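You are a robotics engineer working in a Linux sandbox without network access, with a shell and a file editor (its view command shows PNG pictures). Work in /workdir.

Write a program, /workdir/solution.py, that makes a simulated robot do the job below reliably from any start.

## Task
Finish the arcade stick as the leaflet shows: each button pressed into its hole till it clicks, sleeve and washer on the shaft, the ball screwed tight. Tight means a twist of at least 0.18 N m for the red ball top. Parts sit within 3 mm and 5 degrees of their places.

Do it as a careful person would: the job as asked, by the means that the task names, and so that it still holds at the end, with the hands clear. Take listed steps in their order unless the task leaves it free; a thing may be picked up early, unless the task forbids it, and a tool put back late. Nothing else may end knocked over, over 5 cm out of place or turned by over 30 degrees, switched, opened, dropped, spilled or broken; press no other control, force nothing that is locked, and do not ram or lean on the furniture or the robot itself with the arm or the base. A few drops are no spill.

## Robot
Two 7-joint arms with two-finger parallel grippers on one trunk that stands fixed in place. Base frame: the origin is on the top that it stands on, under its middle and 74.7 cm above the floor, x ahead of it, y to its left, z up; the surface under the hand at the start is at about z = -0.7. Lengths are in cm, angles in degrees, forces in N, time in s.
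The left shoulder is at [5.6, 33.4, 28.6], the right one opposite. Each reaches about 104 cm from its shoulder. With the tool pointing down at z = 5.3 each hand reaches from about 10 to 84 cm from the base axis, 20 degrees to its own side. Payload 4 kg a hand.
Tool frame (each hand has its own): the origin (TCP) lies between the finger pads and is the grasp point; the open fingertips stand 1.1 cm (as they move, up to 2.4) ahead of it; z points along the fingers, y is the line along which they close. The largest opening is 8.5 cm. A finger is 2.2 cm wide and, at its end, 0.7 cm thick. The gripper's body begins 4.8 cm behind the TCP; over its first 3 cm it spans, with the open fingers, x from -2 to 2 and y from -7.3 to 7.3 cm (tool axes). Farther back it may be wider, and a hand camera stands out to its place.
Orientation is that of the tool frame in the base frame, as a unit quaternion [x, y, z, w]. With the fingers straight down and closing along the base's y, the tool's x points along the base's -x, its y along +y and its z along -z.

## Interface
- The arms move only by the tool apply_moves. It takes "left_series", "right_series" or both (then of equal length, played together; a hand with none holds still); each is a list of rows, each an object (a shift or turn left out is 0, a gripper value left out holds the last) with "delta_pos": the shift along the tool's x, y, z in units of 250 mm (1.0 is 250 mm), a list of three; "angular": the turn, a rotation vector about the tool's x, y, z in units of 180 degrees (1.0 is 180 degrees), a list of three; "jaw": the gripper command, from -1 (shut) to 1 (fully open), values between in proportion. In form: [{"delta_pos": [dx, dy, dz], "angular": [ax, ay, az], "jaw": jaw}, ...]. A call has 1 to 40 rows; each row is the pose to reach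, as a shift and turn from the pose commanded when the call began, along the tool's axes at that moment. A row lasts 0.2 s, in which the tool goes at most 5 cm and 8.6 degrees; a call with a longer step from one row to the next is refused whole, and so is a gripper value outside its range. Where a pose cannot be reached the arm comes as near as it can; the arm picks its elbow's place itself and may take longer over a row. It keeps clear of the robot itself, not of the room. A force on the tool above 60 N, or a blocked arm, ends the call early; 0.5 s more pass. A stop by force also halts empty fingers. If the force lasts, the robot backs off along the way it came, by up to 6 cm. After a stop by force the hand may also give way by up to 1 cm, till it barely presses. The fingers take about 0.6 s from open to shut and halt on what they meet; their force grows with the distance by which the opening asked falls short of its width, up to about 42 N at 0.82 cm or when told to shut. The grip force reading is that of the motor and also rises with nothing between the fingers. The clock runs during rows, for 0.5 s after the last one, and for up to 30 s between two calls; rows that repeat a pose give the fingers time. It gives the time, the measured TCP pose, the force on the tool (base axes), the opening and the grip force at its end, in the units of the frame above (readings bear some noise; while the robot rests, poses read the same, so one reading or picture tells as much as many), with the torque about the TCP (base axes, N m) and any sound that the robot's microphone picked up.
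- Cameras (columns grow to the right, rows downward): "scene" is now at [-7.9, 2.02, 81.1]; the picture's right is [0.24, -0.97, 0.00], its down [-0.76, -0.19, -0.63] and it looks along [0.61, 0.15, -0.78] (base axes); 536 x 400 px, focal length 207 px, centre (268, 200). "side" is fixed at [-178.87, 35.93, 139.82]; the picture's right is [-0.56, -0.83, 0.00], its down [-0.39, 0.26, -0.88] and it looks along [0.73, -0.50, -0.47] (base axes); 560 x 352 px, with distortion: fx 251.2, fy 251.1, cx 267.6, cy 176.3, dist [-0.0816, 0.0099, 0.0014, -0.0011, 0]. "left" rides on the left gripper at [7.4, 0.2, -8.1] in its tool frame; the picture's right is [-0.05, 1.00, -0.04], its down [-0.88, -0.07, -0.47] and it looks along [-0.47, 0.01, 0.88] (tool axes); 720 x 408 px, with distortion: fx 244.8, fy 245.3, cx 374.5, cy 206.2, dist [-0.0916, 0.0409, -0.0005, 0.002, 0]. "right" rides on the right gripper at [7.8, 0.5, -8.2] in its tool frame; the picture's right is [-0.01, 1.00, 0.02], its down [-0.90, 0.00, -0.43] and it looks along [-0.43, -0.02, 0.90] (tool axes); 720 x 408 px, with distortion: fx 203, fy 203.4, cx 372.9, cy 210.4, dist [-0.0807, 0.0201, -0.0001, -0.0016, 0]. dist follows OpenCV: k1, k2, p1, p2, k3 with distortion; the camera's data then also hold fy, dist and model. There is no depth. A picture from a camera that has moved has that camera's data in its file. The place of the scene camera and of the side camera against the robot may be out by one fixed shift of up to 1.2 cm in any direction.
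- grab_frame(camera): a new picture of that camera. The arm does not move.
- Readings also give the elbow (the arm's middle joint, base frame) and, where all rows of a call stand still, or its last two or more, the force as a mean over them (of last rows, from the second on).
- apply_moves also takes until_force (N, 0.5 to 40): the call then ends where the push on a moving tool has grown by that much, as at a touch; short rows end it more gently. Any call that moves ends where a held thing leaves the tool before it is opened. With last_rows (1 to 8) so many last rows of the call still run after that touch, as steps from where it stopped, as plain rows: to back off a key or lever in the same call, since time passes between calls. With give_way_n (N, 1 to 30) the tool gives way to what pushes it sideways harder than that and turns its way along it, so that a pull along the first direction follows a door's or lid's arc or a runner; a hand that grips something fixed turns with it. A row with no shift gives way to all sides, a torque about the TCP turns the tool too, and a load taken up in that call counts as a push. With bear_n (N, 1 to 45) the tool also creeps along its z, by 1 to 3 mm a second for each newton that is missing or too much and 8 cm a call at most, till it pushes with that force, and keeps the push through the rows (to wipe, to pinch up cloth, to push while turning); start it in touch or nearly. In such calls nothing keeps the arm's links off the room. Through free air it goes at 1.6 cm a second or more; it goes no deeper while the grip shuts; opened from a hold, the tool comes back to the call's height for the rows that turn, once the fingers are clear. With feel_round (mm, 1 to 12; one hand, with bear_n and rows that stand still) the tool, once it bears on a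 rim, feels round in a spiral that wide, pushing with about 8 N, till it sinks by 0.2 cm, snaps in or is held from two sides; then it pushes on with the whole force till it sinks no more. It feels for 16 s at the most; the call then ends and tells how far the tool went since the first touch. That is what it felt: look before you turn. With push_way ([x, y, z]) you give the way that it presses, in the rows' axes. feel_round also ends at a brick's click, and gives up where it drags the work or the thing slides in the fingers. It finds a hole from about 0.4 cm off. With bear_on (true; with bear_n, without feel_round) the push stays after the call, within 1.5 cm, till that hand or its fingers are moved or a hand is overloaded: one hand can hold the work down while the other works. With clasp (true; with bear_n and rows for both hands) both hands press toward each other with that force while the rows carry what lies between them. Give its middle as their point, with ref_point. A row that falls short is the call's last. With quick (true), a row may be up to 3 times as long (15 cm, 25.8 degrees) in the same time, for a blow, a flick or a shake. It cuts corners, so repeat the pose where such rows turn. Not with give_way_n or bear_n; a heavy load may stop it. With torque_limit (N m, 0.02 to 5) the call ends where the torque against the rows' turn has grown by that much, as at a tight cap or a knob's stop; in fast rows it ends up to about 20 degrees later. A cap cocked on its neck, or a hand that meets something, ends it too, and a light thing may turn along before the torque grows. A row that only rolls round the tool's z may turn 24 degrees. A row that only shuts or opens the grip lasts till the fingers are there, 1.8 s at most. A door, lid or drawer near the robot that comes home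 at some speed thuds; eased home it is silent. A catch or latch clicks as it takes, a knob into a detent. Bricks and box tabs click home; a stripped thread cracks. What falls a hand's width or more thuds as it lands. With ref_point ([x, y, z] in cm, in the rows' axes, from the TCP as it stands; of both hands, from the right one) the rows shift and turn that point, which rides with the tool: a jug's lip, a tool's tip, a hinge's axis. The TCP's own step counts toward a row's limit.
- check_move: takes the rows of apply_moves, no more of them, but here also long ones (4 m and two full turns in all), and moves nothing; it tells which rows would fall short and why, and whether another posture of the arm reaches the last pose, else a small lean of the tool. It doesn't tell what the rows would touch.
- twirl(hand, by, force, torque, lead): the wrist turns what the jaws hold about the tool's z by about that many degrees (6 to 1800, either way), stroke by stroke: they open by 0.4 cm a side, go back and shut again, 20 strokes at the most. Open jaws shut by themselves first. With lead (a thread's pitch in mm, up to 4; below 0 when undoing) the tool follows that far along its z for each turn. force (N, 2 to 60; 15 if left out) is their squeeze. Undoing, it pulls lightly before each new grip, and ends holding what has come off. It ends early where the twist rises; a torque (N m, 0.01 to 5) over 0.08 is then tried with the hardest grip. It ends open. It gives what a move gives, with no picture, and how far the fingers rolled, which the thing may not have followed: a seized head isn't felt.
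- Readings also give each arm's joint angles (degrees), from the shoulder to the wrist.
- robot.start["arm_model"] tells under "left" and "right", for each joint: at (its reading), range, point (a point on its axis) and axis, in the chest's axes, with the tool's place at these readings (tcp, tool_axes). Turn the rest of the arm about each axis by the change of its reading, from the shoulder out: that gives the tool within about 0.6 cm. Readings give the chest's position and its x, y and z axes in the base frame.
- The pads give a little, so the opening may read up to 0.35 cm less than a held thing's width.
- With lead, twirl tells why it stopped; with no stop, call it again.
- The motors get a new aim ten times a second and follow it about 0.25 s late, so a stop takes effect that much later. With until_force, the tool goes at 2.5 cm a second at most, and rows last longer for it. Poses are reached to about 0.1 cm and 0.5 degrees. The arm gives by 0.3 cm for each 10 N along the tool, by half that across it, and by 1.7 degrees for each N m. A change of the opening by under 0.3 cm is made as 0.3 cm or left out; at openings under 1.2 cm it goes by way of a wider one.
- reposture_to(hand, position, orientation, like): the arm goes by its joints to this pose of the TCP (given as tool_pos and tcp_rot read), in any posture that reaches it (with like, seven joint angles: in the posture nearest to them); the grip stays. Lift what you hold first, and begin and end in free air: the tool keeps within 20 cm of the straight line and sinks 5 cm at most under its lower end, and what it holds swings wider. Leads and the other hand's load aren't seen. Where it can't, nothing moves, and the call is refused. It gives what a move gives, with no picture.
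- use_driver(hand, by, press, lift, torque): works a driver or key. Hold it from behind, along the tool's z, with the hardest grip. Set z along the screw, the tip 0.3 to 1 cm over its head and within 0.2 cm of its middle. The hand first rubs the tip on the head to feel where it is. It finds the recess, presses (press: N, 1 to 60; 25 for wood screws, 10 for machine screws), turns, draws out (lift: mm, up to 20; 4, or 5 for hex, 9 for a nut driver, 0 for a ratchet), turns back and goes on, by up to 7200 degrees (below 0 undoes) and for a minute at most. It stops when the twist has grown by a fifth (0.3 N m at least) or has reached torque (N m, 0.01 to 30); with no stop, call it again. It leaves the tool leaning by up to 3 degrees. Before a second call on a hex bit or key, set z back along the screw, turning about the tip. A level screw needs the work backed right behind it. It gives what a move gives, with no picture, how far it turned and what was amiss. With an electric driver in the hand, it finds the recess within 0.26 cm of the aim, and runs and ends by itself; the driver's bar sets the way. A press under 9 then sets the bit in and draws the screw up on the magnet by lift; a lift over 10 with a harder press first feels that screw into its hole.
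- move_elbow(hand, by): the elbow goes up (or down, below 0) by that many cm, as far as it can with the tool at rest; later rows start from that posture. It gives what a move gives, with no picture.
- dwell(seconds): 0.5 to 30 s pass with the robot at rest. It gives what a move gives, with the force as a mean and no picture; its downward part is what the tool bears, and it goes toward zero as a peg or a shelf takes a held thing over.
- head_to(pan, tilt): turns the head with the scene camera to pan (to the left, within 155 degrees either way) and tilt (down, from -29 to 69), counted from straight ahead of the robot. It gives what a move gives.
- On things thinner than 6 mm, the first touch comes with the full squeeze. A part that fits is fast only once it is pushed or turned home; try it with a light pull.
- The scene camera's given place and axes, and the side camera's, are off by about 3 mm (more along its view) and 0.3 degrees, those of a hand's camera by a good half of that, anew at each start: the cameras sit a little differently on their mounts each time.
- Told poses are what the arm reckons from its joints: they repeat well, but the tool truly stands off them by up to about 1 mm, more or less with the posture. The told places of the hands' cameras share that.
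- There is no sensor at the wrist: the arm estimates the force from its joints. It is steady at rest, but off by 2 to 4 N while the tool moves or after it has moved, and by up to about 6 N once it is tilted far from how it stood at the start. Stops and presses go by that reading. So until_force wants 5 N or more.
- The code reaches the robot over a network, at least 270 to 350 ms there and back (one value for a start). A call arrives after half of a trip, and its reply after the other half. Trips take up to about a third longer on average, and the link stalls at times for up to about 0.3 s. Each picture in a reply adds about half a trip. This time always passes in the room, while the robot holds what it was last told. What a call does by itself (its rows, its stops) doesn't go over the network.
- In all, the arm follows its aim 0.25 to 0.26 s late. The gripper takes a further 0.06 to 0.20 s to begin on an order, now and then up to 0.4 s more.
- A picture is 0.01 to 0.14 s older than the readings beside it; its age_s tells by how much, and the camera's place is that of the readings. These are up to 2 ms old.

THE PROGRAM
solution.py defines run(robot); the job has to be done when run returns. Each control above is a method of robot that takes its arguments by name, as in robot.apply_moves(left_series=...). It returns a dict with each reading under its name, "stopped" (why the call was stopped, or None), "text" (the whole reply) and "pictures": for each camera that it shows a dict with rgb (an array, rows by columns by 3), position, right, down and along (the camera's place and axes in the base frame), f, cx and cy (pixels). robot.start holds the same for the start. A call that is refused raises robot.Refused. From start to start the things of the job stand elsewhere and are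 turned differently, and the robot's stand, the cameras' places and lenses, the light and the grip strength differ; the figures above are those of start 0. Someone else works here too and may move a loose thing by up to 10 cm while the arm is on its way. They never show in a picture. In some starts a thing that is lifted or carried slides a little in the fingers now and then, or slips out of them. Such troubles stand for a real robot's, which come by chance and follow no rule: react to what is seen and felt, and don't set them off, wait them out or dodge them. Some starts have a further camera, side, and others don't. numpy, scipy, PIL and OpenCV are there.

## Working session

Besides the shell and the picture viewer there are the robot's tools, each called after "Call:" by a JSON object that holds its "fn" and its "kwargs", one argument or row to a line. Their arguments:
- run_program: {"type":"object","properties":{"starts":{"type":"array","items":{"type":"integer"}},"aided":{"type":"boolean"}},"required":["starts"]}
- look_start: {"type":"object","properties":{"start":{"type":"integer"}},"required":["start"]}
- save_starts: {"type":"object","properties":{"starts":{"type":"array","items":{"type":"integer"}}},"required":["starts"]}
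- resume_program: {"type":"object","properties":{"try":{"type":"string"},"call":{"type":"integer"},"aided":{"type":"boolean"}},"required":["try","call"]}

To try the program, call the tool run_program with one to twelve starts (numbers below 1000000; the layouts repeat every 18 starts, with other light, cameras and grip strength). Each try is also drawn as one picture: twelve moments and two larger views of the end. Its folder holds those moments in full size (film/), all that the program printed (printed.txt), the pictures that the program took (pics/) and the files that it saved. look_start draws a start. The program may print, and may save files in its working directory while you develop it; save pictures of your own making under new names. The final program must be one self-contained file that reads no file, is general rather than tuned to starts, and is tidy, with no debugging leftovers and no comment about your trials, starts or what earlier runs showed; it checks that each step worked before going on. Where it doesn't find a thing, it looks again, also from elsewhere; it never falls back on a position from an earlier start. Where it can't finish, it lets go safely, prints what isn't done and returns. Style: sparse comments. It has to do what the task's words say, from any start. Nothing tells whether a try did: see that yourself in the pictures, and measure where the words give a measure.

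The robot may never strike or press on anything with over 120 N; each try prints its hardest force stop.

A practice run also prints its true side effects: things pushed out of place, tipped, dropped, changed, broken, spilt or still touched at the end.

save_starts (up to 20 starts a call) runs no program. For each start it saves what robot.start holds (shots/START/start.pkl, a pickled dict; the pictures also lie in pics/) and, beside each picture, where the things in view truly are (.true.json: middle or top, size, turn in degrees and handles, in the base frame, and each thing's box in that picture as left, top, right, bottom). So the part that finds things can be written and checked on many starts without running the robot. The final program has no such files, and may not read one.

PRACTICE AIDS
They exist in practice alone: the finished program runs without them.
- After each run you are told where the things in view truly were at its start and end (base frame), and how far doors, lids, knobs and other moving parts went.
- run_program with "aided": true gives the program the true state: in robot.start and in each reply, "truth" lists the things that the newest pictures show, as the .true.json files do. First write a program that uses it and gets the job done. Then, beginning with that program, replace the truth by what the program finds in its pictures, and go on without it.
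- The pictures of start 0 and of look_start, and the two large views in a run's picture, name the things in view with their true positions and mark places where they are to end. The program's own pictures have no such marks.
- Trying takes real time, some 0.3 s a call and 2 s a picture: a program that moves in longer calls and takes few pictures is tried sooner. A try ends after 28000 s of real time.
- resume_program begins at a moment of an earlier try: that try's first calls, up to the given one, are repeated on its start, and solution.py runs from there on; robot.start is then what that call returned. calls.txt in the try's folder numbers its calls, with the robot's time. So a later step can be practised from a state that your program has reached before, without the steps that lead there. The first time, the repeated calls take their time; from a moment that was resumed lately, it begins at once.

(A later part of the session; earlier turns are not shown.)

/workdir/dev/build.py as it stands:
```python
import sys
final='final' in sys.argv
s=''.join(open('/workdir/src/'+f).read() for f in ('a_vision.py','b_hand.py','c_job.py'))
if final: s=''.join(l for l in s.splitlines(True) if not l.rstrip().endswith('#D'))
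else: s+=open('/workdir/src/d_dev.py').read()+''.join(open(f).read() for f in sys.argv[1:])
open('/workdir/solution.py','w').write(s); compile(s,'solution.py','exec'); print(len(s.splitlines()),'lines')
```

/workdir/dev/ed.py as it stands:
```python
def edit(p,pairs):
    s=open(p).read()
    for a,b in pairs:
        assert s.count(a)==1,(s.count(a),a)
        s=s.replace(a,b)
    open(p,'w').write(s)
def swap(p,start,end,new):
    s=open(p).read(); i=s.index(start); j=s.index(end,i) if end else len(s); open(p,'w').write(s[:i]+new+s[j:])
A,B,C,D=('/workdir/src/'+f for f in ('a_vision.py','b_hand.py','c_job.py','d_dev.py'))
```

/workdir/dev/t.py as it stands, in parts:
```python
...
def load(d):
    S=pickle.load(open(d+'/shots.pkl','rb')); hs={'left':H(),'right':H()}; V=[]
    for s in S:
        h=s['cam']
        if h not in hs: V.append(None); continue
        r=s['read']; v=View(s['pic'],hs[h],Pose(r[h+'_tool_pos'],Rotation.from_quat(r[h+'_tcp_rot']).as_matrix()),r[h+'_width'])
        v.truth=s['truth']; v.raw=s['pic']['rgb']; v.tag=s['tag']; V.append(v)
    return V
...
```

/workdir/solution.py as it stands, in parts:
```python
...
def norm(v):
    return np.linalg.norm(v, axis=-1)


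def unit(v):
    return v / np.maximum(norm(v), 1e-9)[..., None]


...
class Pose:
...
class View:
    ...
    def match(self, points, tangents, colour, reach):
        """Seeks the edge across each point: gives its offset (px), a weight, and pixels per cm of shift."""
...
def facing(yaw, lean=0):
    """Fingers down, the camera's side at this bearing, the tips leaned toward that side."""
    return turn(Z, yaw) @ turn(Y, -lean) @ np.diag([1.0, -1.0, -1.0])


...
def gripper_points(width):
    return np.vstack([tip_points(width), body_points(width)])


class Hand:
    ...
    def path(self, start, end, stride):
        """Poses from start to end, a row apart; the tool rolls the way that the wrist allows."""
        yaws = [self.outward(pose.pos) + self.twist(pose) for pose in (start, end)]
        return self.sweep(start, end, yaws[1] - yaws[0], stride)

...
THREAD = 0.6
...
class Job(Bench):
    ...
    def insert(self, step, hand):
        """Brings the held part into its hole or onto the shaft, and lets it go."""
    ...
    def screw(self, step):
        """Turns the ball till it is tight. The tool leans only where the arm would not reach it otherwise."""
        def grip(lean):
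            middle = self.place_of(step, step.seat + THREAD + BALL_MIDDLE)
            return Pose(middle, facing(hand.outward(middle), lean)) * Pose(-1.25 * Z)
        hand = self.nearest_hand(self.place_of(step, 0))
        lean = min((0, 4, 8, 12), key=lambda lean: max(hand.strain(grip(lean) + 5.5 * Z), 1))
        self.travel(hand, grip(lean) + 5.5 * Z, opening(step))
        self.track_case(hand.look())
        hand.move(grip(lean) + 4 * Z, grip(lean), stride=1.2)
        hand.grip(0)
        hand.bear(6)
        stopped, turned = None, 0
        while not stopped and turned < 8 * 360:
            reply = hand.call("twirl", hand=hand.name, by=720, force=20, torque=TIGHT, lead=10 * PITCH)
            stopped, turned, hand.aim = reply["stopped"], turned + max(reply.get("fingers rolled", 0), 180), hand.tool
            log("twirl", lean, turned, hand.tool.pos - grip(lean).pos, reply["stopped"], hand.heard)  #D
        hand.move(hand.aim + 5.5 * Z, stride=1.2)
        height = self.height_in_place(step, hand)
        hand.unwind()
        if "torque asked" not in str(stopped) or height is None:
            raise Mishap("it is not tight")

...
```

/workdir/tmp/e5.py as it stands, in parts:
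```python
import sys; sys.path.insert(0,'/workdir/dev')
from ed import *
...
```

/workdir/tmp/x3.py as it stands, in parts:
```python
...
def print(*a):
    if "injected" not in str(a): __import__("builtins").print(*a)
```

```bash
cd /workdir && cat > tmp/lc.py <<'EOF'
import sys,re,pickle,glob; sys.path.insert(0,'/workdir')
from solution import *
LF={}
def truths(d):
    with open(d+'/views.pkl','rb') as f:
        while True:
            try: yield pickle.load(f)
            except EOFError: return
out=[]
for d in sorted(sum((glob.glob('runs/%s_*'%r) for r in sys.argv[1:]),[])):
    try: V=list(truths(d))
    except: continue
    L=[t for r in V for t in r['truth'] if 'leaflet' in t['name']][0]
    c=np.array(L['centre']); a=np.radians(L['yaw']); u=np.array([np.cos(a),np.sin(a),0]); n=np.array([np.sin(a),-np.cos(a),0]); v=unit(-n*19.3+26.5*Z); w=np.cross(u,v)
    def dist(P):
        q=(P-c)@np.array([u,v,w]).T; return norm(np.maximum(np.abs(q)-(21,16.4,0),0)).min()
    res=[]
    for l in open(d+'/moves.txt'):
        m=re.match(r'(\d+) \S+ (\w) \w+ \d+ \[(.*?)\] yaw (\S+) F \[.*?\] w (\S+)',l); p=np.array(m[3].split(),float); G=gripper_points(round(max(float(m[5]),0),1))
        if dist(p[None])>25: continue
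        res.append((dist(Pose(p,facing(float(m[4])))(G)),min(dist(Pose(p,facing(y))(G)) for y in range(0,360,20)),int(m[1]),m[2],p))
    vv=min((dist(Pose(*r['tool'])(gripper_points(round(max(r['width'],0),1)))),r['n']) for r in V)
    a=min(res,key=lambda r:r[0]); b=min(res,key=lambda r:r[1])
    out.append((a[0],'%s L%d actual %.1f @%d %s %s  anyyaw %.1f @%d  views %.1f @%d'%(d[5:],int(d.split('start')[1])%18,a[0],a[2],a[3],a[4],b[1],b[2],*vv)))
for _,s in sorted(out)[:14]: print(s)
EOF
python3 tmp/lc.py 029 030 032 033 034
```

```text
034_start360014 L14 actual 3.3 @286 l [28.15  4.26  2.84]  anyyaw 3.3 @286  views 3.3 @288
029_start68 L14 actual 3.5 @282 l [28.33  4.1   2.84]  anyyaw 3.4 @282  views 3.5 @284
030_start75 L3 actual 3.6 @256 l [26.75  3.91  2.81]  anyyaw 3.1 @256  views 4.1 @258
033_start270003 L3 actual 3.9 @138 l [26.83  4.02  2.77]  anyyaw 3.2 @139  views 4.4 @140
032_start180014 L14 actual 4.0 @288 l [28.28  4.19  2.92]  anyyaw 3.4 @288  views 4.4 @290
030_start80 L8 actual 4.2 @295 l [29.37  2.85  2.82]  anyyaw 3.4 @295  views 4.6 @297
033_start540008 L8 actual 4.2 @282 l [29.52  2.83  2.83]  anyyaw 3.3 @138  views 4.4 @139
032_start540008 L8 actual 4.2 @335 l [29.41  2.92  2.81]  anyyaw 3.3 @187  views 4.5 @189
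034_start360008 L8 actual 4.3 @284 l [29.47  2.95  2.89]  anyyaw 3.3 @140  views 4.8 @286
030_start77 L5 actual 5.3 @89 r [ 63.46 -26.34   3.48]  anyyaw 3.7 @90  views 5.6 @91
032_start540005 L5 actual 5.4 @91 r [ 63.4  -26.43   3.48]  anyyaw 3.6 @92  views 5.6 @93
034_start360005 L5 actual 5.4 @91 r [ 63.31 -26.29   3.49]  anyyaw 3.6 @92  views 5.6 @93
029_start76 L4 actual 6.5 @207 l [ 45.13 -18.68   8.65]  anyyaw 6.5 @207  views 9.3 @209
034_start180004 L4 actual 6.5 @211 l [ 45.09 -18.58   8.75]  anyyaw 6.5 @211  views 8.9 @257
```

```bash
cd /workdir && for d in runs/029_* runs/03[0234]_*; do [ -f $d/log.txt ] && grep in_place $d/log.txt | tail -2 | awk '{printf "%s ", $7} END{print ""}' | tr -d ']'; done | python3 -c "
import sys,numpy as np
a=np.loadtxt(sys.stdin); print(len(a)); print(np.percentile(a,[0,5,50,95,100],axis=0))"; for d in runs/029_* runs/03[0234]_*; do [ -f $d/log.txt ] && awk '/=====/{s=$4} /in_place/{if(s=="sleeve"||s=="washer") print s,$7}' $d/log.txt; done | tr -d ']' | sort -k1,1 -k2,2n | awk '{v[$1]=v[$1]" "$2} END{for(k in v) print k, v[k]}'
```

```text
53
[[ 0.31  -0.19 ]
 [ 0.37  -0.088]
 [ 0.49   0.   ]
 [ 0.6    0.06 ]
 [ 0.66   0.08 ]]
washer  -0.25 -0.25 -0.22 -0.19 -0.18 -0.15 -0.15 -0.14 -0.14 -0.12 -0.11 -0.10 -0.10 -0.09 -0.08 -0.08 -0.08 -0.06 -0.06 -0.06 -0.05 -0.05 -0.04 -0.03 -0.02 -0.02 -0.01 -0.00 0.00 0.03 0.03 0.04 0.05 0.05 0.05 0.05 0.05 0.06 0.06 0.07 0.08 0.09 0.09 0.11 0.12 0.12 0.14 0.14 0.14 0.17 0.19 0.22 0.24
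sleeve  -0.09 -0.09 -0.09 -0.09 -0.07 -0.06 -0.05 -0.04 -0.04 -0.03 -0.02 -0.00 0.01 0.02 0.02 0.03 0.03 0.05 0.06 0.06 0.06 0.06 0.06 0.06 0.07 0.07 0.07 0.08 0.08 0.08 0.08 0.09 0.09 0.09 0.09 0.09 0.10 0.12 0.12 0.13 0.13 0.14 0.14 0.14 0.14 0.14 0.15 0.16 0.16 0.16 0.16 0.19 0.20
```

```bash
cd /workdir && cat > tmp/e6.py <<'EOF'
import sys; sys.path.insert(0,'/workdir/dev')
from ed import *
edit(C,[('''str(stopped) or height is None:''','''str(stopped) or height is None or height > THREAD / 2:''')])
EOF
python3 tmp/e6.py; rm -rf src_v6; cp -r src src_v6; python3 dev/build.py final && python3 tmp/unused.py && awk 'length>120{print FILENAME": "FNR": "length}' solution.py; grep -n '#' solution.py; grep -n 'truth\|open(\|pickle\|print(\|import ' solution.py; md5sum solution.py; sed -n '/def approach/,/def take/p;/def insert/,/def height_in_place/p' solution.py
```

```text
1596 lines
unused []
attrs never read set()
12:# A part is a stack of cylinders (radius, bottom, top) above its foot.
20:# The tilts in degrees at which parts may come to rest, and the most that counts as upright.
23:# The tilts of a button that has fallen across a hole, and how deep it then dips in.
27:# The case's frame lies in the middle of its panel, with the stick toward -x.
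341:                # Only a hole's near rim is sharp in any light; the far wall may be bright or dark.
812:# Heights above a part's foot: where it is pinched, and how low the fingertips go, so that it has room to slide.
815:# Heights of a part's foot above the panel: where it meets its place, where it is safely in, and where it is let go.
1284:                # The ball is turned till its hole shows. Out of sight, the hole is followed by how far the ball rolls.
2:import itertools
3:from collections import namedtuple
4:from functools import lru_cache
6:import cv2
7:import numpy as np
8:from scipy.spatial.transform import Rotation
1577:                print("The %s: %s." % (step.name, mishap))
1585:                print("The %s hand: %s." % (hand.name, mishap))
1595:        print("Stopped: %s. Not done: %s." % (mishap, ", ".join(step.name for step in job.pending)))
8eb7a3340f2b4b41a778243072089641  solution.py
    def approach(self, step, part):
        """Looks at a part from above and from just over it. Gives the hand, its grip and the part, or None."""
        edges, width, top = part_edges(step), opening(step), step.shape[-1][2]
        for again, offset in enumerate((4.5, 1.5, 3.0, 0.0)):
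            hand, grip = self.plan(step, part)
            ahead, aside = turn(Z, yaw_of(grip)).T[:2]
            side = np.sign(aside @ (self.case.pos - part.pos)) * (-1 if 0 < beyond(self.case, part.pos) < 4 else 1)
            hover = grip + offset * side * aside + -2.5 * ahead
            height = max(part.pos[2] + top + 6.5, self.safe_height(hover.pos, grip.pos, width))
            hover = hand.within_reach(with_tips_at(hover, width, height))
            self.travel(hand, hover, width)
            above = hand.look()
            self.forget(part.pos, step)
            found = self.sightings(step, [above], part.pos, 2.5, 0.4)
            if not found:
                if again:
                    break
                continue
            part = found[0].pose
            self.note_neighbours(above, part)
            hand, grip = self.plan(step, part, [hand], self.litter(step, above, part))
            near = with_tips_at(grip, width, part.pos[2] + max(top + 1.5, 3.2))
            hand.move(near + (hover.pos[2] - near.pos[2]) * Z, near)
            views = [above, hand.look(self.case)]
            seen = fit(views, edges, part, (0.5, 0.5, 0.5, 0, 0, 0))
            if min(support(view, edges, seen) for view in views) > 0.4:
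                if not (self.is_kind(step, views, seen) and self.looks_upright(step, views, seen)):
                    break
                seen = self.settled(seen)
                return hand, grip + (seen.pos - part.pos), seen
        self.forget(part.pos, step)
        return None

    def take(self, step, hand, grip, part, depth, size):
    def insert(self, step, hand):
        """Brings the held part into its hole or onto the shaft, and lets it go."""
        entry, inside, release = ENTRY[step.shape]
        hand.check_hold()
        self.carry(hand, self.place_pose(hand, step, hand.held, entry + 1.7)[1])
        confirmed = False
        for attempt in range(5):
            view = hand.look()
            self.see_held(step, hand, view)
            held, expected = hand.held, self.place_of(step, 0)
            if not self.track_case(view) and not confirmed:
                self.find_case(hand)
                confirmed = norm(self.place_of(step, 0) - expected) < 0.3
                self.travel(hand, self.place_pose(hand, step, held, entry + 1.7)[1])
                continue
            goal = self.place_pose(hand, step, held, release)[1]
            goal += max(self.panel + 0.35 - lowest(goal, hand.width), 0) * Z
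            start = goal + (hand.aim.pos[2] - goal.pos[2] - 0.3) * Z
            hand.move(start, stride=0.6)
            hand.lower(goal)
            if step.shape is BALL or attempt and (hand.tool * held).pos[2] > self.panel + inside:
                hand.bear(8, feel_round=3)
            hand.check_hold()
            if (hand.tool * held).pos[2] < self.panel + inside and (step.shape is not BALL or self.catch_thread(hand)):
                return hand.let_go(3.8 if step in BUTTONS else 5.5)
            hand.move(start + 0.6 * Z)
            confirmed = False
        raise Mishap("it would not go in")

    def catch_thread(self, hand):
        """Gives the ball a quarter turn, and tries by a light pull whether its thread has caught."""
        foot, start = (hand.aim * hand.held).pos, hand.aim + -0.15 * Z
        hand.play([turned_about(start, foot, -angle) for angle in range(6, FIRST_TURN + 1, 6)])
        turned = hand.aim
        for rise in np.arange(0.3, 2.0, 0.15):
            hand.play([turned + rise * Z])
            if hand.force[2] < -6:
                hand.play([turned + (rise - 0.35) * Z])
                return True
            if hand.tool.pos[2] > turned.pos[2] + 0.7:
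                break
        return False

    def height_in_place(self, step, hand):
```

Call:
{"fn": "run_program", "kwargs": {
  "starts": [612000,91,45002,801003,94,7205,999006,97,123308,99,450010,101]
}}

```text
start 612000: the program ran to its end; ended at 947 s after 388 calls; force stops 0; side effects: none; picture: runs/035_start612000/film.png
truly, at the start (base frame, cm): arcade stick case middle [55.6, -3.3, 3.7], turned 135.0 degrees; shaft sleeve middle [67.6, -29.2, 1.5], turned 140.0 degrees; dust washer middle [75.3, -26.8, 0.7], turned 137.0 degrees; large red button middle [31.1, 17.8, 1.4], turned -13.0 degrees; large yellow button middle [24.7, 11.3, 1.4], turned 139.0 degrees; large green button middle [36.6, 19.8, 1.4], turned -110.0 degrees; large blue button middle [39.0, 28.5, 1.4], turned 162.0 degrees; large white button middle [39.6, 16.3, 1.4], turned -2.0 degrees; large red button middle [31.3, 6.9, 1.4], turned -4.0 degrees; large yellow button middle [36.8, 10.9, 1.4], turned -4.0 degrees; large green button middle [43.8, 19.8, 1.4], turned -151.0 degrees; small orange button middle [77.1, -15.6, 1.4], turned 78.0 degrees; small purple button middle [64.4, -21.9, 1.4], turned -38.0 degrees; small white button middle [72.3, -19.6, 1.4], turned -65.0 degrees; red ball top middle [81.0, -24.0, 1.5], turned -43.0 degrees; arcade stick leaflet middle [33.4, -26.5, 12.5], turned 149.0 degrees
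truly, at the end (base frame, cm): arcade stick case middle [50.2, -8.1, 3.7], turned 137.0 degrees; shaft sleeve middle [58.1, -13.1, 5.5], turned -146.0 degrees; dust washer middle [58.1, -13.2, 3.9], turned -171.0 degrees; large red button middle [50.6, -3.5, 3.5], turned 43.0 degrees; large yellow button middle [47.7, -0.8, 3.5], turned 110.0 degrees; large green button middle [44.8, -3.9, 3.5], turned -129.0 degrees; large blue button middle [42.3, -0.8, 3.5], turned 73.0 degrees; large white button middle [54.5, -5.2, 3.5], turned 14.0 degrees; large red button middle [51.6, -8.4, 3.5], turned -2.0 degrees; large yellow button middle [47.7, -6.7, 3.5], turned -6.0 degrees; large green button middle [45.2, 2.4, 3.5], turned 145.0 degrees; small orange button middle [43.7, -10.9, 3.5], turned 145.0 degrees; small purple button middle [40.8, -8.2, 3.5], turned -70.0 degrees; small white button middle [37.9, -5.4, 3.5], turned -38.0 degrees; red ball top middle [58.1, -13.1, 8.8], turned -9.0 degrees; arcade stick leaflet middle [33.4, -26.5, 12.5], turned 149.0 degrees

start 91: the program ran to its end; ended at 949 s after 381 calls; force stops 0; side effects: none; picture: runs/035_start91/film.png
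truly, at the start (base frame, cm): arcade stick case middle [50.6, -8.2, 4.3], turned 133.0 degrees; shaft sleeve middle [70.6, -34.6, 2.1], turned -138.0 degrees; dust washer middle [76.2, -26.3, 1.4], turned -53.0 degrees; large red button middle [36.1, 14.6, 2.1], turned 167.0 degrees; large yellow button middle [27.5, 15.5, 2.1], turned -151.0 degrees; large green button middle [31.8, 11.5, 2.1], turned -113.0 degrees; large blue button middle [48.1, 23.2, 1.6], turned -124.0 degrees; large white button middle [30.7, 3.8, 2.1], turned 120.0 degrees; large red button middle [25.6, 8.6, 2.1], turned 61.0 degrees; large yellow button middle [48.5, 15.6, 1.6], turned -69.0 degrees; large green button middle [34.3, 19.2, 2.1], turned -142.0 degrees; small orange button middle [77.0, -14.6, 2.1], turned 139.0 degrees; small purple button middle [67.4, -26.6, 2.1], turned 130.0 degrees; small white button middle [72.0, -22.5, 2.1], turned -75.0 degrees; red ball top middle [79.1, -19.9, 2.1], turned -60.0 degrees; button tray middle [33.4, 14.4, 0.5], turned 136.0 degrees
truly, at the end (base frame, cm): arcade stick case middle [50.6, -8.2, 4.3], turned 132.0 degrees; shaft sleeve middle [58.1, -13.9, 6.1], turned -171.0 degrees; dust washer middle [58.1, -13.9, 4.6], turned -29.0 degrees; large red button middle [52.0, -8.6, 4.1], turned -144.0 degrees; large yellow button middle [48.7, -0.7, 4.1], turned 160.0 degrees; large green button middle [45.5, -3.6, 4.1], turned -118.0 degrees; large blue button middle [43.3, -0.3, 4.1], turned 149.0 degrees; large white button middle [55.1, -5.7, 4.1], turned -179.0 degrees; large red button middle [51.4, -3.7, 4.1], turned 118.0 degrees; large yellow button middle [48.2, -6.6, 4.1], turned -78.0 degrees; large green button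 middle [46.5, 2.6, 4.1], turned 151.0 degrees; small orange button middle [43.9, -10.5, 4.1], turned 132.0 degrees; small purple button middle [41.2, -7.5, 4.1], turned 110.0 degrees; small white button middle [38.5, -4.6, 4.1], turned -95.0 degrees; red ball top middle [58.1, -13.8, 9.4], turned -40.0 degrees; arcade stick leaflet middle [30.6, -26.6, 13.2], turned 128.0 degrees

start 45002: the program ran to its end; ended at 975 s after 383 calls; force stops 0; side effects: none; picture: runs/035_start45002/film.png
truly, at the start (base frame, cm): arcade stick case middle [56.9, -10.5, 4.0], turned 132.0 degrees; shaft sleeve middle [64.2, -41.0, 1.8], turned 44.0 degrees; dust washer middle [72.1, -37.1, 1.0], turned 88.0 degrees; large red button middle [31.6, 11.1, 1.7], turned 113.0 degrees; large yellow button middle [30.2, 2.6, 1.7], turned 93.0 degrees; large green button middle [26.1, 5.6, 1.7], turned -89.0 degrees; large blue button middle [42.4, 20.2, 1.7], turned -12.0 degrees; large white button middle [41.7, 7.9, 1.7], turned 61.0 degrees; large red button middle [35.5, 4.9, 1.7], turned 98.0 degrees; large yellow button middle [35.3, 16.4, 1.7], turned -136.0 degrees; large green button middle [45.3, 11.3, 1.7], turned -83.0 degrees; small orange button middle [74.7, -28.1, 1.7], turned -155.0 degrees; small purple button middle [67.4, -32.8, 1.7], turned -106.0 degrees; small white button middle [63.7, -34.2, 1.7], turned 40.0 degrees; red ball top middle [77.1, -33.6, 1.7], turned 139.0 degrees; button tray middle [35.8, 9.7, 0.1], turned 123.0 degrees
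truly, at the end (base frame, cm): arcade stick case middle [56.9, -10.5, 4.0], turned 132.0 degrees; shaft sleeve middle [64.4, -16.2, 5.8], turned 30.0 degrees; dust washer middle [64.4, -16.2, 4.2], turned 119.0 degrees; large red button middle [57.8, -6.0, 3.8], turned 160.0 degrees; large yellow button middle [54.6, -8.8, 3.8], turned 104.0 degrees; large green button middle [52.9, 0.4, 3.8], turned -82.0 degrees; large blue button middle [49.7, -2.5, 3.8], turned -87.0 degrees; large white button middle [61.5, -8.0, 3.8], turned -18.0 degrees; large red button middle [58.3, -10.9, 3.8], turned 90.0 degrees; large yellow button middle [55.1, -3.0, 3.8], turned 154.0 degrees; large green button middle [51.9, -5.9, 3.8], turned -19.0 degrees; small orange button middle [50.3, -12.7, 3.8], turned -135.0 degrees; small purple button middle [47.6, -9.7, 3.8], turned -126.0 degrees; small white button middle [45.0, -6.8, 3.8], turned 23.0 degrees; red ball top middle [64.4, -16.2, 9.1], turned 159.0 degrees; arcade stick leaflet middle [28.4, -28.5, 12.8], turned 129.0 degrees

start 801003: the program ran to its end; ended at 982 s after 382 calls; force stops 0; side effects: none; picture: runs/035_start801003/film.png
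truly, at the start (base frame, cm): arcade stick case middle [50.6, -4.0, 3.4], turned 41.0 degrees; shaft sleeve middle [57.1, -32.5, 1.2], turned 130.0 degrees; dust washer middle [65.4, -26.4, 0.5], turned 116.0 degrees; large red button middle [22.6, 11.2, 1.2], turned 174.0 degrees; large yellow button middle [39.7, 24.4, 1.2], turned 83.0 degrees; large green button middle [27.1, 17.4, 1.2], turned 3.0 degrees; large blue button middle [34.8, 16.9, 1.2], turned 164.0 degrees; large white button middle [30.1, 22.3, 1.2], turned 14.0 degrees; large red button middle [26.7, 3.9, 1.2], turned 83.0 degrees; large yellow button middle [48.9, 19.1, 0.7], turned 47.0 degrees; large green button middle [30.1, 12.5, 1.2], turned -10.0 degrees; small orange button middle [54.8, -23.1, 1.2], turned 1.0 degrees; small purple button middle [64.7, -15.1, 1.2], turned 128.0 degrees; small white button middle [61.7, -20.3, 1.2], turned -46.0 degrees; red ball top middle [69.9, -20.4, 1.2], turned -4.0 degrees; button tray middle [31.3, 15.9, -0.4], turned 136.0 degrees
truly, at the end (base frame, cm): arcade stick case middle [50.6, -4.0, 3.4], turned 41.0 degrees; shaft sleeve middle [44.7, -11.4, 5.2], turned 126.0 degrees; dust washer middle [44.7, -11.5, 3.7], turned 164.0 degrees; large red button middle [55.1, -5.0, 3.2], turned 145.0 degrees; large yellow button middle [58.1, -2.4, 3.2], turned 38.0 degrees; large green button middle [61.6, -0.2, 3.2], turned -129.0 degrees; large blue button middle [58.7, 3.0, 3.2], turned -172.0 degrees; large white button middle [53.0, -8.7, 3.2], turned -125.0 degrees; large red button middle [50.2, -5.4, 3.2], turned 105.0 degrees; large yellow button middle [52.3, -1.8, 3.2], turned -32.0 degrees; large green button middle [55.3,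 0.9, 3.2], turned 52.0 degrees; small orange button middle [48.5, 2.6, 3.2], turned 98.0 degrees; small purple button middle [51.5, 5.3, 3.2], turned -138.0 degrees; small white button middle [54.6, 7.9, 3.2], turned -16.0 degrees; red ball top middle [44.8, -11.4, 8.6], turned 7.0 degrees; teal t-shirt middle [71.9, -57.1, 3.4], its own corners (two of the hem, then the upper outer ends) [[78.5, -50.4, -0.7], [72.3, -59.1, -0.8], [69.6, -42.1, 0.2], [81.0, -57.1, -0.9]], the middle of its top edge [61.5, -61.9, -0.5], 12% lying open

start 94: the program ran to its end; ended at 950 s after 378 calls; force stops 0; side effects: none; picture: runs/035_start94/film.png
truly, at the start (base frame, cm): arcade stick case middle [54.5, -7.9, 4.1], turned -123.0 degrees; shaft sleeve middle [70.7, -31.6, 1.9], turned 163.0 degrees; dust washer middle [74.1, -24.3, 1.1], turned -57.0 degrees; large red button middle [31.2, -4.4, 1.8], turned -77.0 degrees; large yellow button middle [27.7, 8.8, 1.8], turned 146.0 degrees; large green button middle [34.2, 13.2, 1.8], turned -101.0 degrees; large blue button middle [25.2, 3.1, 1.8], turned 166.0 degrees; large white button middle [37.9, 8.5, 1.8], turned 66.0 degrees; large red button middle [33.6, 2.1, 1.8], turned 156.0 degrees; large yellow button middle [48.6, 17.7, 1.3], turned 173.0 degrees; large green button middle [37.8, 18.0, 1.8], turned 119.0 degrees; small orange button middle [73.0, -14.4, 1.8], turned 33.0 degrees; small purple button middle [67.3, -17.9, 1.8], turned 79.0 degrees; small white button middle [65.4, -24.3, 1.8], turned -69.0 degrees; red ball top middle [76.2, -17.6, 1.8], turned 2.0 degrees; arcade stick leaflet middle [33.8, -30.9, 12.9], turned 147.0 degrees
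truly, at the end (base frame, cm): arcade stick case middle [54.5, -7.9, 4.1], turned -123.0 degrees; shaft sleeve middle [58.0, 0.8, 5.9], turned -115.0 degrees; dust washer middle [58.0, 0.7, 4.3], turned -31.0 degrees; large red button middle [49.9, -8.2, 3.9], turned -20.0 degrees; large yellow button middle [53.5, -10.6, 3.9], turned -177.0 degrees; large green button middle [51.3, -13.9, 3.9], turned -162.0 degrees; large blue button middle [48.6, -17.0, 3.9], turned 112.0 degrees; large white button middle [50.9, -4.1, 3.9], turned 64.0 degrees; large red button middle [54.5, -6.5, 3.9], turned 165.0 degrees; large yellow button middle [47.7, -11.6, 3.9], turned 146.0 degrees; large green button middle [45.0, -14.6, 3.9], turned 144.0 degrees; small orange button middle [58.3, -13.7, 3.9], turned 88.0 degrees; small purple button middle [56.1, -17.1, 3.9], turned 147.0 degrees; small white button middle [54.0, -20.4, 3.9], turned -43.0 degrees; red ball top middle [58.0, 0.8, 9.2], turned 25.0 degrees; arcade stick leaflet middle [33.8, -30.9, 12.9], turned 147.0 degrees

start 7205: the program ran to its end; ended at 1165 s after 442 calls; force stops 0; side effects: none; picture: runs/035_start7205/film.png
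truly, at the start (base frame, cm): arcade stick case middle [54.5, -1.8, 4.1], turned -34.0 degrees; shaft sleeve middle [70.4, -32.9, 1.9], turned -98.0 degrees; dust washer middle [76.0, -24.9, 1.1], turned -38.0 degrees; large red button middle [24.9, 7.6, 1.9], turned -3.0 degrees; large yellow button middle [37.7, 12.0, 1.9], turned 128.0 degrees; large green button middle [27.1, 12.3, 1.9], turned -146.0 degrees; large blue button middle [42.5, 26.7, 1.4], turned 120.0 degrees; large white button middle [37.1, 21.1, 1.9], turned -16.0 degrees; large red button middle [28.7, 4.1, 1.9], turned 5.0 degrees; large yellow button middle [30.6, 19.1, 1.9], turned -65.0 degrees; large green button middle [34.1, 6.8, 1.9], turned 52.0 degrees; small orange button middle [68.4, -21.5, 1.9], turned -174.0 degrees; small purple button middle [63.4, -26.5, 1.9], turned -10.0 degrees; small white button middle [74.8, -12.4, 1.9], turned -24.0 degrees; red ball top middle [80.7, -20.5, 1.9], turned -139.0 degrees; button tray middle [33.0, 13.5, 0.2], turned 139.0 degrees
truly, at the end (base frame, cm): arcade stick case middle [54.5, -1.9, 4.1], turned -34.0 degrees; shaft sleeve middle [45.9, 1.7, 5.9], turned -104.0 degrees; dust washer middle [45.9, 1.8, 4.3], turned 8.0 degrees; large red button middle [53.1, -1.9, 3.9], turned 35.0 degrees; large yellow button middle [57.2, -2.9, 3.9], turned 130.0 degrees; large green button middle [61.1, -11.4, 3.9], turned -138.0 degrees; large blue button middle [63.5, -7.8, 3.9], turned 35.0 degrees; large white button middle [50.7, -5.4, 3.9], turned -84.0 degrees; large red button middle [54.8, -6.5, 3.9], turned 78.0 degrees; large yellow button middle [58.1, -8.7, 3.9], turned 155.0 degrees; large green button middle [60.5,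 -5.1, 3.9], turned 62.0 degrees; small orange button middle [60.4, 1.9, 3.9], turned -114.0 degrees; small purple button middle [63.7, -0.3, 3.9], turned -81.0 degrees; small white button middle [67.0, -2.5, 3.9], turned -36.0 degrees; red ball top middle [45.8, 1.7, 9.2], turned -52.0 degrees; arcade stick leaflet middle [34.1, -24.7, 13.0], turned 143.0 degrees

start 999006: the program ran to its end; ended at 953 s after 382 calls; force stops 0; side effects: none; picture: runs/035_start999006/film.png
truly, at the start (base frame, cm): arcade stick case middle [55.5, -9.1, 4.2], turned -133.0 degrees; shaft sleeve middle [68.1, -37.1, 2.0], turned 132.0 degrees; dust washer middle [72.8, -34.8, 1.2], turned -72.0 degrees; large red button middle [41.1, 17.6, 2.0], turned -178.0 degrees; large yellow button middle [35.1, 16.1, 2.0], turned -137.0 degrees; large green button middle [50.3, 18.6, 2.0], turned 81.0 degrees; large blue button middle [44.0, 13.8, 2.0], turned 128.0 degrees; large white button middle [29.9, 9.5, 2.0], turned -72.0 degrees; large red button middle [27.6, 16.4, 2.0], turned -35.0 degrees; large yellow button middle [43.6, 22.4, 2.0], turned 113.0 degrees; large green button middle [35.3, 9.2, 2.0], turned 14.0 degrees; small orange button middle [63.5, -33.4, 2.0], turned 64.0 degrees; small purple button middle [69.1, -30.7, 2.0], turned -14.0 degrees; small white button middle [76.2, -23.5, 2.0], turned 141.0 degrees; red ball top middle [79.4, -32.3, 2.0], turned -8.0 degrees; arcade stick leaflet middle [29.9, -24.8, 13.1], turned 131.0 degrees
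truly, at the end (base frame, cm): arcade stick case middle [55.5, -9.1, 4.2], turned -133.0 degrees; shaft sleeve middle [60.3, -1.1, 6.0], turned 139.0 degrees; dust washer middle [60.3, -1.1, 4.4], turned -22.0 degrees; large red button middle [55.7, -7.7, 4.0], turned -135.0 degrees; large yellow button middle [48.2, -11.6, 4.0], turned -168.0 degrees; large green button middle [45.0, -14.2, 4.0], turned 141.0 degrees; large blue button middle [48.2, -17.1, 4.0], turned 76.0 degrees; large white button middle [52.5, -4.8, 4.0], turned -16.0 degrees; large red button middle [50.9, -8.7, 4.0], turned -54.0 degrees; large yellow button middle [54.0, -11.6, 4.0], turned 88.0 degrees; large green button middle [51.3, -14.5, 4.0], turned -109.0 degrees; small orange button middle [58.3, -15.5, 4.0], turned 80.0 degrees; small purple button middle [55.6, -18.5, 4.0], turned 4.0 degrees; small white button middle [52.9, -21.4, 4.0], turned 139.0 degrees; red ball top middle [60.4, -1.1, 9.3], turned 96.0 degrees; teal t-shirt middle [74.7, -61.7, 4.2], its own corners (two of the hem, then the upper outer ends) [[81.6, -55.3, 0.1], [75.1, -63.8, -0.1], [73.1, -46.6, 1.0], [83.8, -62.2, -0.1]], the middle of its top edge [64.1, -66.0, 0.3], 12% lying open

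start 97: the program ran to its end; ended at 998 s after 382 calls; force stops 0; side effects: none; picture: runs/035_start97/film.png
truly, at the start (base frame, cm): arcade stick case middle [45.6, -5.4, 3.5], turned 139.0 degrees; shaft sleeve middle [66.6, -31.8, 1.3], turned 111.0 degrees; dust washer middle [71.9, -24.6, 0.6], turned 119.0 degrees; large red button middle [24.6, 17.9, 1.3], turned -132.0 degrees; large yellow button middle [33.1, 10.1, 1.3], turned 6.0 degrees; large green button middle [32.1, 20.7, 1.3], turned -119.0 degrees; large blue button middle [27.4, 6.0, 1.3], turned -152.0 degrees; large white button middle [21.5, 12.3, 1.3], turned -80.0 degrees; large red button middle [37.9, 21.2, 1.3], turned 166.0 degrees; large yellow button middle [36.3, 16.4, 1.3], turned 173.0 degrees; large green button middle [34.9, 25.4, 1.3], turned 95.0 degrees; small orange button middle [59.4, -25.9, 1.3], turned 82.0 degrees; small purple button middle [70.5, -13.7, 1.3], turned -120.0 degrees; small white button middle [66.7, -21.7, 1.3], turned 47.0 degrees; red ball top middle [75.5, -16.5, 1.3], turned 57.0 degrees; arcade stick leaflet middle [27.9, -24.3, 12.4], turned 133.0 degrees
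truly, at the end (base frame, cm): arcade stick case middle [45.6, -5.5, 3.5], turned 139.0 degrees; shaft sleeve middle [53.7, -10.2, 5.3], turned 96.0 degrees; dust washer middle [53.7, -10.1, 3.8], turned 137.0 degrees; large red button middle [45.9, -0.8, 3.3], turned -168.0 degrees; large yellow button middle [43.1, -4.1, 3.3], turned 12.0 degrees; large green button middle [40.1, -1.5, 3.3], turned 149.0 degrees; large blue button middle [37.4, 1.6, 3.3], turned -147.0 degrees; large white button middle [49.8, -2.4, 3.3], turned -177.0 degrees; large red button middle [47.0, -5.6, 3.3], turned -168.0 degrees; large yellow button middle [42.9, 1.8, 3.3], turned 162.0 degrees; large green button middle [40.3, 4.9, 3.3], turned 56.0 degrees; small orange button middle [39.3, -8.5, 3.3], turned 152.0 degrees; small purple button middle [36.2, -5.8, 3.3], turned -176.0 degrees; small white button middle [33.2, -3.2, 3.3], turned 25.0 degrees; red ball top middle [53.7, -10.1, 8.7], turned 25.0 degrees

start 123308: the program ran to its end; ended at 946 s after 388 calls; force stops 0; side effects: none; picture: runs/035_start123308/film.png
truly, at the start (base frame, cm): arcade stick case middle [56.1, 3.6, 3.5], turned 140.0 degrees; shaft sleeve middle [71.7, -26.6, 1.3], turned -98.0 degrees; dust washer middle [76.7, -23.4, 0.5], turned -39.0 degrees; large red button middle [36.2, 23.9, 1.3], turned -18.0 degrees; large yellow button middle [33.3, 6.2, 1.3], turned 78.0 degrees; large green button middle [38.6, 18.5, 1.3], turned -151.0 degrees; large blue button middle [30.2, 20.8, 1.3], turned -29.0 degrees; large white button middle [37.5, 12.5, 1.3], turned 126.0 degrees; large red button middle [21.8, 5.4, 1.3], turned 56.0 degrees; large yellow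 button middle [29.5, 2.9, 1.3], turned -147.0 degrees; large green button middle [27.6, 12.9, 1.3], turned 36.0 degrees; small orange button middle [72.4, -19.5, 1.3], turned 10.0 degrees; small purple button middle [66.6, -22.9, 1.3], turned 78.0 degrees; small white button middle [77.6, -10.8, 1.3], turned -104.0 degrees; red ball top middle [81.8, -20.5, 1.3], turned 164.0 degrees; button tray middle [31.3, 13.4, -0.4], turned 143.0 degrees
truly, at the end (base frame, cm): arcade stick case middle [56.1, 3.6, 3.5], turned 140.0 degrees; shaft sleeve middle [64.3, -1.1, 5.3], turned -76.0 degrees; dust washer middle [64.4, -1.0, 3.7], turned -44.0 degrees; large red button middle [56.4, 8.2, 3.3], turned -68.0 degrees; large yellow button middle [53.6, 4.9, 3.3], turned 153.0 degrees; large green button middle [50.7, 13.8, 3.3], turned 156.0 degrees; large blue button middle [47.9, 10.6, 3.3], turned -27.0 degrees; large white button middle [60.4, 6.7, 3.3], turned -178.0 degrees; large red button middle [57.6, 3.4, 3.3], turned 160.0 degrees; large yellow button middle [53.4, 10.8, 3.3], turned -113.0 degrees; large green button middle [50.6, 7.5, 3.3], turned 48.0 degrees; small orange button middle [49.9, 0.5, 3.3], turned 37.0 degrees; small purple button middle [46.8, 3.1, 3.3], turned 54.0 degrees; small white button middle [43.8, 5.7, 3.3], turned -134.0 degrees; red ball top middle [64.3, -1.0, 8.6], turned -158.0 degrees; arcade stick leaflet middle [32.8, -25.7, 12.4], turned 131.0 degrees

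start 99: the program ran to its end; ended at 1011 s after 388 calls; force stops 0; side effects: none; picture: runs/035_start99/film.png
truly, at the start (base frame, cm): arcade stick case middle [48.6, 9.4, 3.6], turned 141.0 degrees; shaft sleeve middle [59.5, -24.2, 1.4], turned -99.0 degrees; dust washer middle [67.2, -18.2, 0.6], turned 152.0 degrees; large red button middle [19.4, 22.4, 1.3], turned -10.0 degrees; large yellow button middle [12.6, 19.0, 1.3], turned -77.0 degrees; large green button middle [33.3, 24.4, 1.3], turned 24.0 degrees; large blue button middle [26.8, 33.5, 1.3], turned -145.0 degrees; large white button middle [24.6, 27.1, 1.3], turned 41.0 degrees; large red button middle [17.2, 13.8, 1.3], turned 139.0 degrees; large yellow button middle [27.8, 19.7, 1.3], turned 166.0 degrees; large green button middle [24.1, 17.0, 1.3], turned -79.0 degrees; small orange button middle [55.0, -15.7, 1.3], turned -28.0 degrees; small purple button middle [70.2, -10.5, 1.3], turned 27.0 degrees; small white button middle [62.4, -13.9, 1.3], turned 49.0 degrees; red ball top middle [73.8, -16.3, 1.3], turned 31.0 degrees; arcade stick leaflet middle [22.9, -19.3, 12.4], turned 134.0 degrees
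truly, at the end (base frame, cm): arcade stick case middle [48.6, 9.3, 3.6], turned 141.0 degrees; shaft sleeve middle [56.8, 5.0, 5.4], turned -41.0 degrees; dust washer middle [56.8, 5.0, 3.8], turned -152.0 degrees; large red button middle [48.8, 14.0, 3.3], turned -76.0 degrees; large yellow button middle [45.6, 16.5, 3.3], turned -75.0 degrees; large green button middle [42.9, 19.5, 3.3], turned -26.0 degrees; large blue button middle [40.2, 16.1, 3.3], turned -127.0 degrees; large white button middle [52.7, 12.5, 3.3], turned 13.0 degrees; large red button middle [50.0, 9.2, 3.3], turned 118.0 degrees; large yellow button middle [46.0, 10.6, 3.3], turned 113.0 degrees; large green button middle [42.9, 13.1, 3.3], turned -72.0 degrees; small orange button middle [42.4, 6.1, 3.3], turned 59.0 degrees; small purple button middle [39.3, 8.6, 3.3], turned 9.0 degrees; small white button middle [36.2, 11.2, 3.3], turned 145.0 degrees; red ball top middle [56.9, 4.9, 8.7], turned 111.0 degrees

start 450010: the program ran to its end; ended at 967 s after 384 calls; force stops 0; side effects: none; picture: runs/035_start450010/film.png
truly, at the start (base frame, cm): arcade stick case middle [56.0, -4.2, 3.4], turned -123.0 degrees; shaft sleeve middle [68.9, -35.6, 1.2], turned 138.0 degrees; dust washer middle [77.1, -29.6, 0.5], turned 136.0 degrees; large red button middle [45.2, 22.1, 1.2], turned -150.0 degrees; large yellow button middle [26.2, 12.3, 1.2], turned 142.0 degrees; large green button middle [33.8, 18.8, 1.2], turned -44.0 degrees; large blue button middle [37.0, 10.5, 1.2], turned 40.0 degrees; large white button middle [30.9, 14.3, 1.2], turned 176.0 degrees; large red button middle [32.1, 6.8, 1.2], turned -1.0 degrees; large yellow button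 middle [40.5, 27.1, 1.2], turned 36.0 degrees; large green button middle [37.5, 15.9, 1.2], turned -175.0 degrees; small orange button middle [67.4, -27.9, 1.2], turned 164.0 degrees; small purple button middle [77.5, -16.9, 1.2], turned -142.0 degrees; small white button middle [72.3, -23.4, 1.2], turned -23.0 degrees; red ball top middle [80.8, -24.3, 1.2], turned 161.0 degrees; arcade stick leaflet middle [29.0, -26.2, 12.3], turned 134.0 degrees
truly, at the end (base frame, cm): arcade stick case middle [56.0, -4.2, 3.4], turned -123.0 degrees; shaft sleeve middle [59.4, 4.5, 5.2], turned 171.0 degrees; dust washer middle [59.3, 4.6, 3.7], turned -178.0 degrees; large red button middle [51.4, -4.6, 3.2], turned 99.0 degrees; large yellow button middle [49.2, -7.9, 3.2], turned -153.0 degrees; large green button middle [46.6, -11.0, 3.2], turned 1.0 degrees; large blue button middle [50.2, -13.3, 3.2], turned -34.0 degrees; large white button middle [52.4, -0.4, 3.2], turned 133.0 degrees; large red button middle [56.0, -2.8, 3.2], turned 8.0 degrees; large yellow button middle [55.0, -6.9, 3.2], turned -23.0 degrees; large green button middle [52.9, -10.2, 3.2], turned 138.0 degrees; small orange button middle [59.9, -10.0, 3.2], turned -146.0 degrees; small purple button middle [57.7, -13.4, 3.2], turned -147.0 degrees; small white button middle [55.6, -16.7, 3.2], turned 28.0 degrees; red ball top middle [59.5, 4.5, 8.6], turned -163.0 degrees

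start 101: the program ran to its end; ended at 981 s after 383 calls; force stops 0; side effects: none; picture: runs/035_start101/film.png
truly, at the start (base frame, cm): arcade stick case middle [42.5, -0.2, 4.2], turned 133.0 degrees; shaft sleeve middle [59.6, -24.5, 2.0], turned -121.0 degrees; dust washer middle [68.0, -19.4, 1.3], turned -46.0 degrees; large red button middle [16.1, 9.6, 2.0], turned 121.0 degrees; large yellow button middle [27.8, 20.0, 2.0], turned 39.0 degrees; large green button middle [23.8, 22.8, 2.0], turned -65.0 degrees; large blue button middle [40.1, 26.3, 1.5], turned -30.0 degrees; large white button middle [18.4, 18.3, 2.0], turned -39.0 degrees; large red button middle [25.7, 11.8, 2.0], turned -34.0 degrees; large yellow button middle [31.1, 32.8, 1.5], turned 176.0 degrees; large green button middle [21.1, 5.4, 2.0], turned 81.0 degrees; small orange button middle [70.7, -7.5, 2.0], turned 19.0 degrees; small purple button middle [65.0, -14.1, 2.0], turned -60.0 degrees; small white button middle [59.2, -15.8, 2.0], turned -114.0 degrees; red ball top middle [74.2, -13.0, 2.0], turned 58.0 degrees; button tray middle [23.3, 17.3, 0.4], turned 141.0 degrees
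truly, at the end (base frame, cm): arcade stick case middle [42.5, -0.2, 4.2], turned 133.0 degrees; shaft sleeve middle [50.1, -5.6, 6.0], turned -97.0 degrees; dust washer middle [50.1, -5.6, 4.5], turned 0.0 degrees; large red button middle [43.3, 4.4, 4.0], turned 55.0 degrees; large yellow button middle [40.2, 1.5, 4.0], turned -69.0 degrees; large green button middle [38.3, 10.7, 4.0], turned -123.0 degrees; large blue button middle [35.1, 7.7, 4.0], turned -138.0 degrees; large white button middle [47.1, 2.5, 4.0], turned -129.0 degrees; large red button middle [43.9, -0.5, 4.0], turned -132.0 degrees; large yellow button middle [40.6, 7.3, 4.0], turned 33.0 degrees; large green button middle [37.4, 4.4, 4.0], turned 97.0 degrees; small orange button middle [35.9, -2.5, 4.0], turned 87.0 degrees; small purple button middle [33.2, 0.4, 4.0], turned 23.0 degrees; small white button middle [30.5, 3.3, 4.0], turned 24.0 degrees; red ball top middle [50.1, -5.6, 9.4], turned 62.0 degrees
```

```bash
cd /workdir && md5sum solution.py && wc -l solution.py && ls runs | tail -20 && ls runs/035_start7205 runs/035_start7205/film && cat runs/035_start7205/printed.txt
```

```text
8eb7a3340f2b4b41a778243072089641  solution.py
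1596 solution.py
034_start360005
034_start360008
034_start360009
034_start360010
034_start360013
034_start360014
034_start360015
034_start64
035_start101
035_start123308
035_start450010
035_start45002
035_start612000
035_start7205
035_start801003
035_start91
035_start94
035_start97
035_start99
035_start999006
runs/035_start7205:
calls.txt
film
film.png
pics
printed.txt
solution.py

runs/035_start7205/film:
00_0s.png
01_45s.png
02_74s.png
03_133s.png
04_186s.png
05_261s.png
06_353s.png
07_498s.png
08_618s.png
09_856s.png
10_1025s.png
11_1165s.png
```

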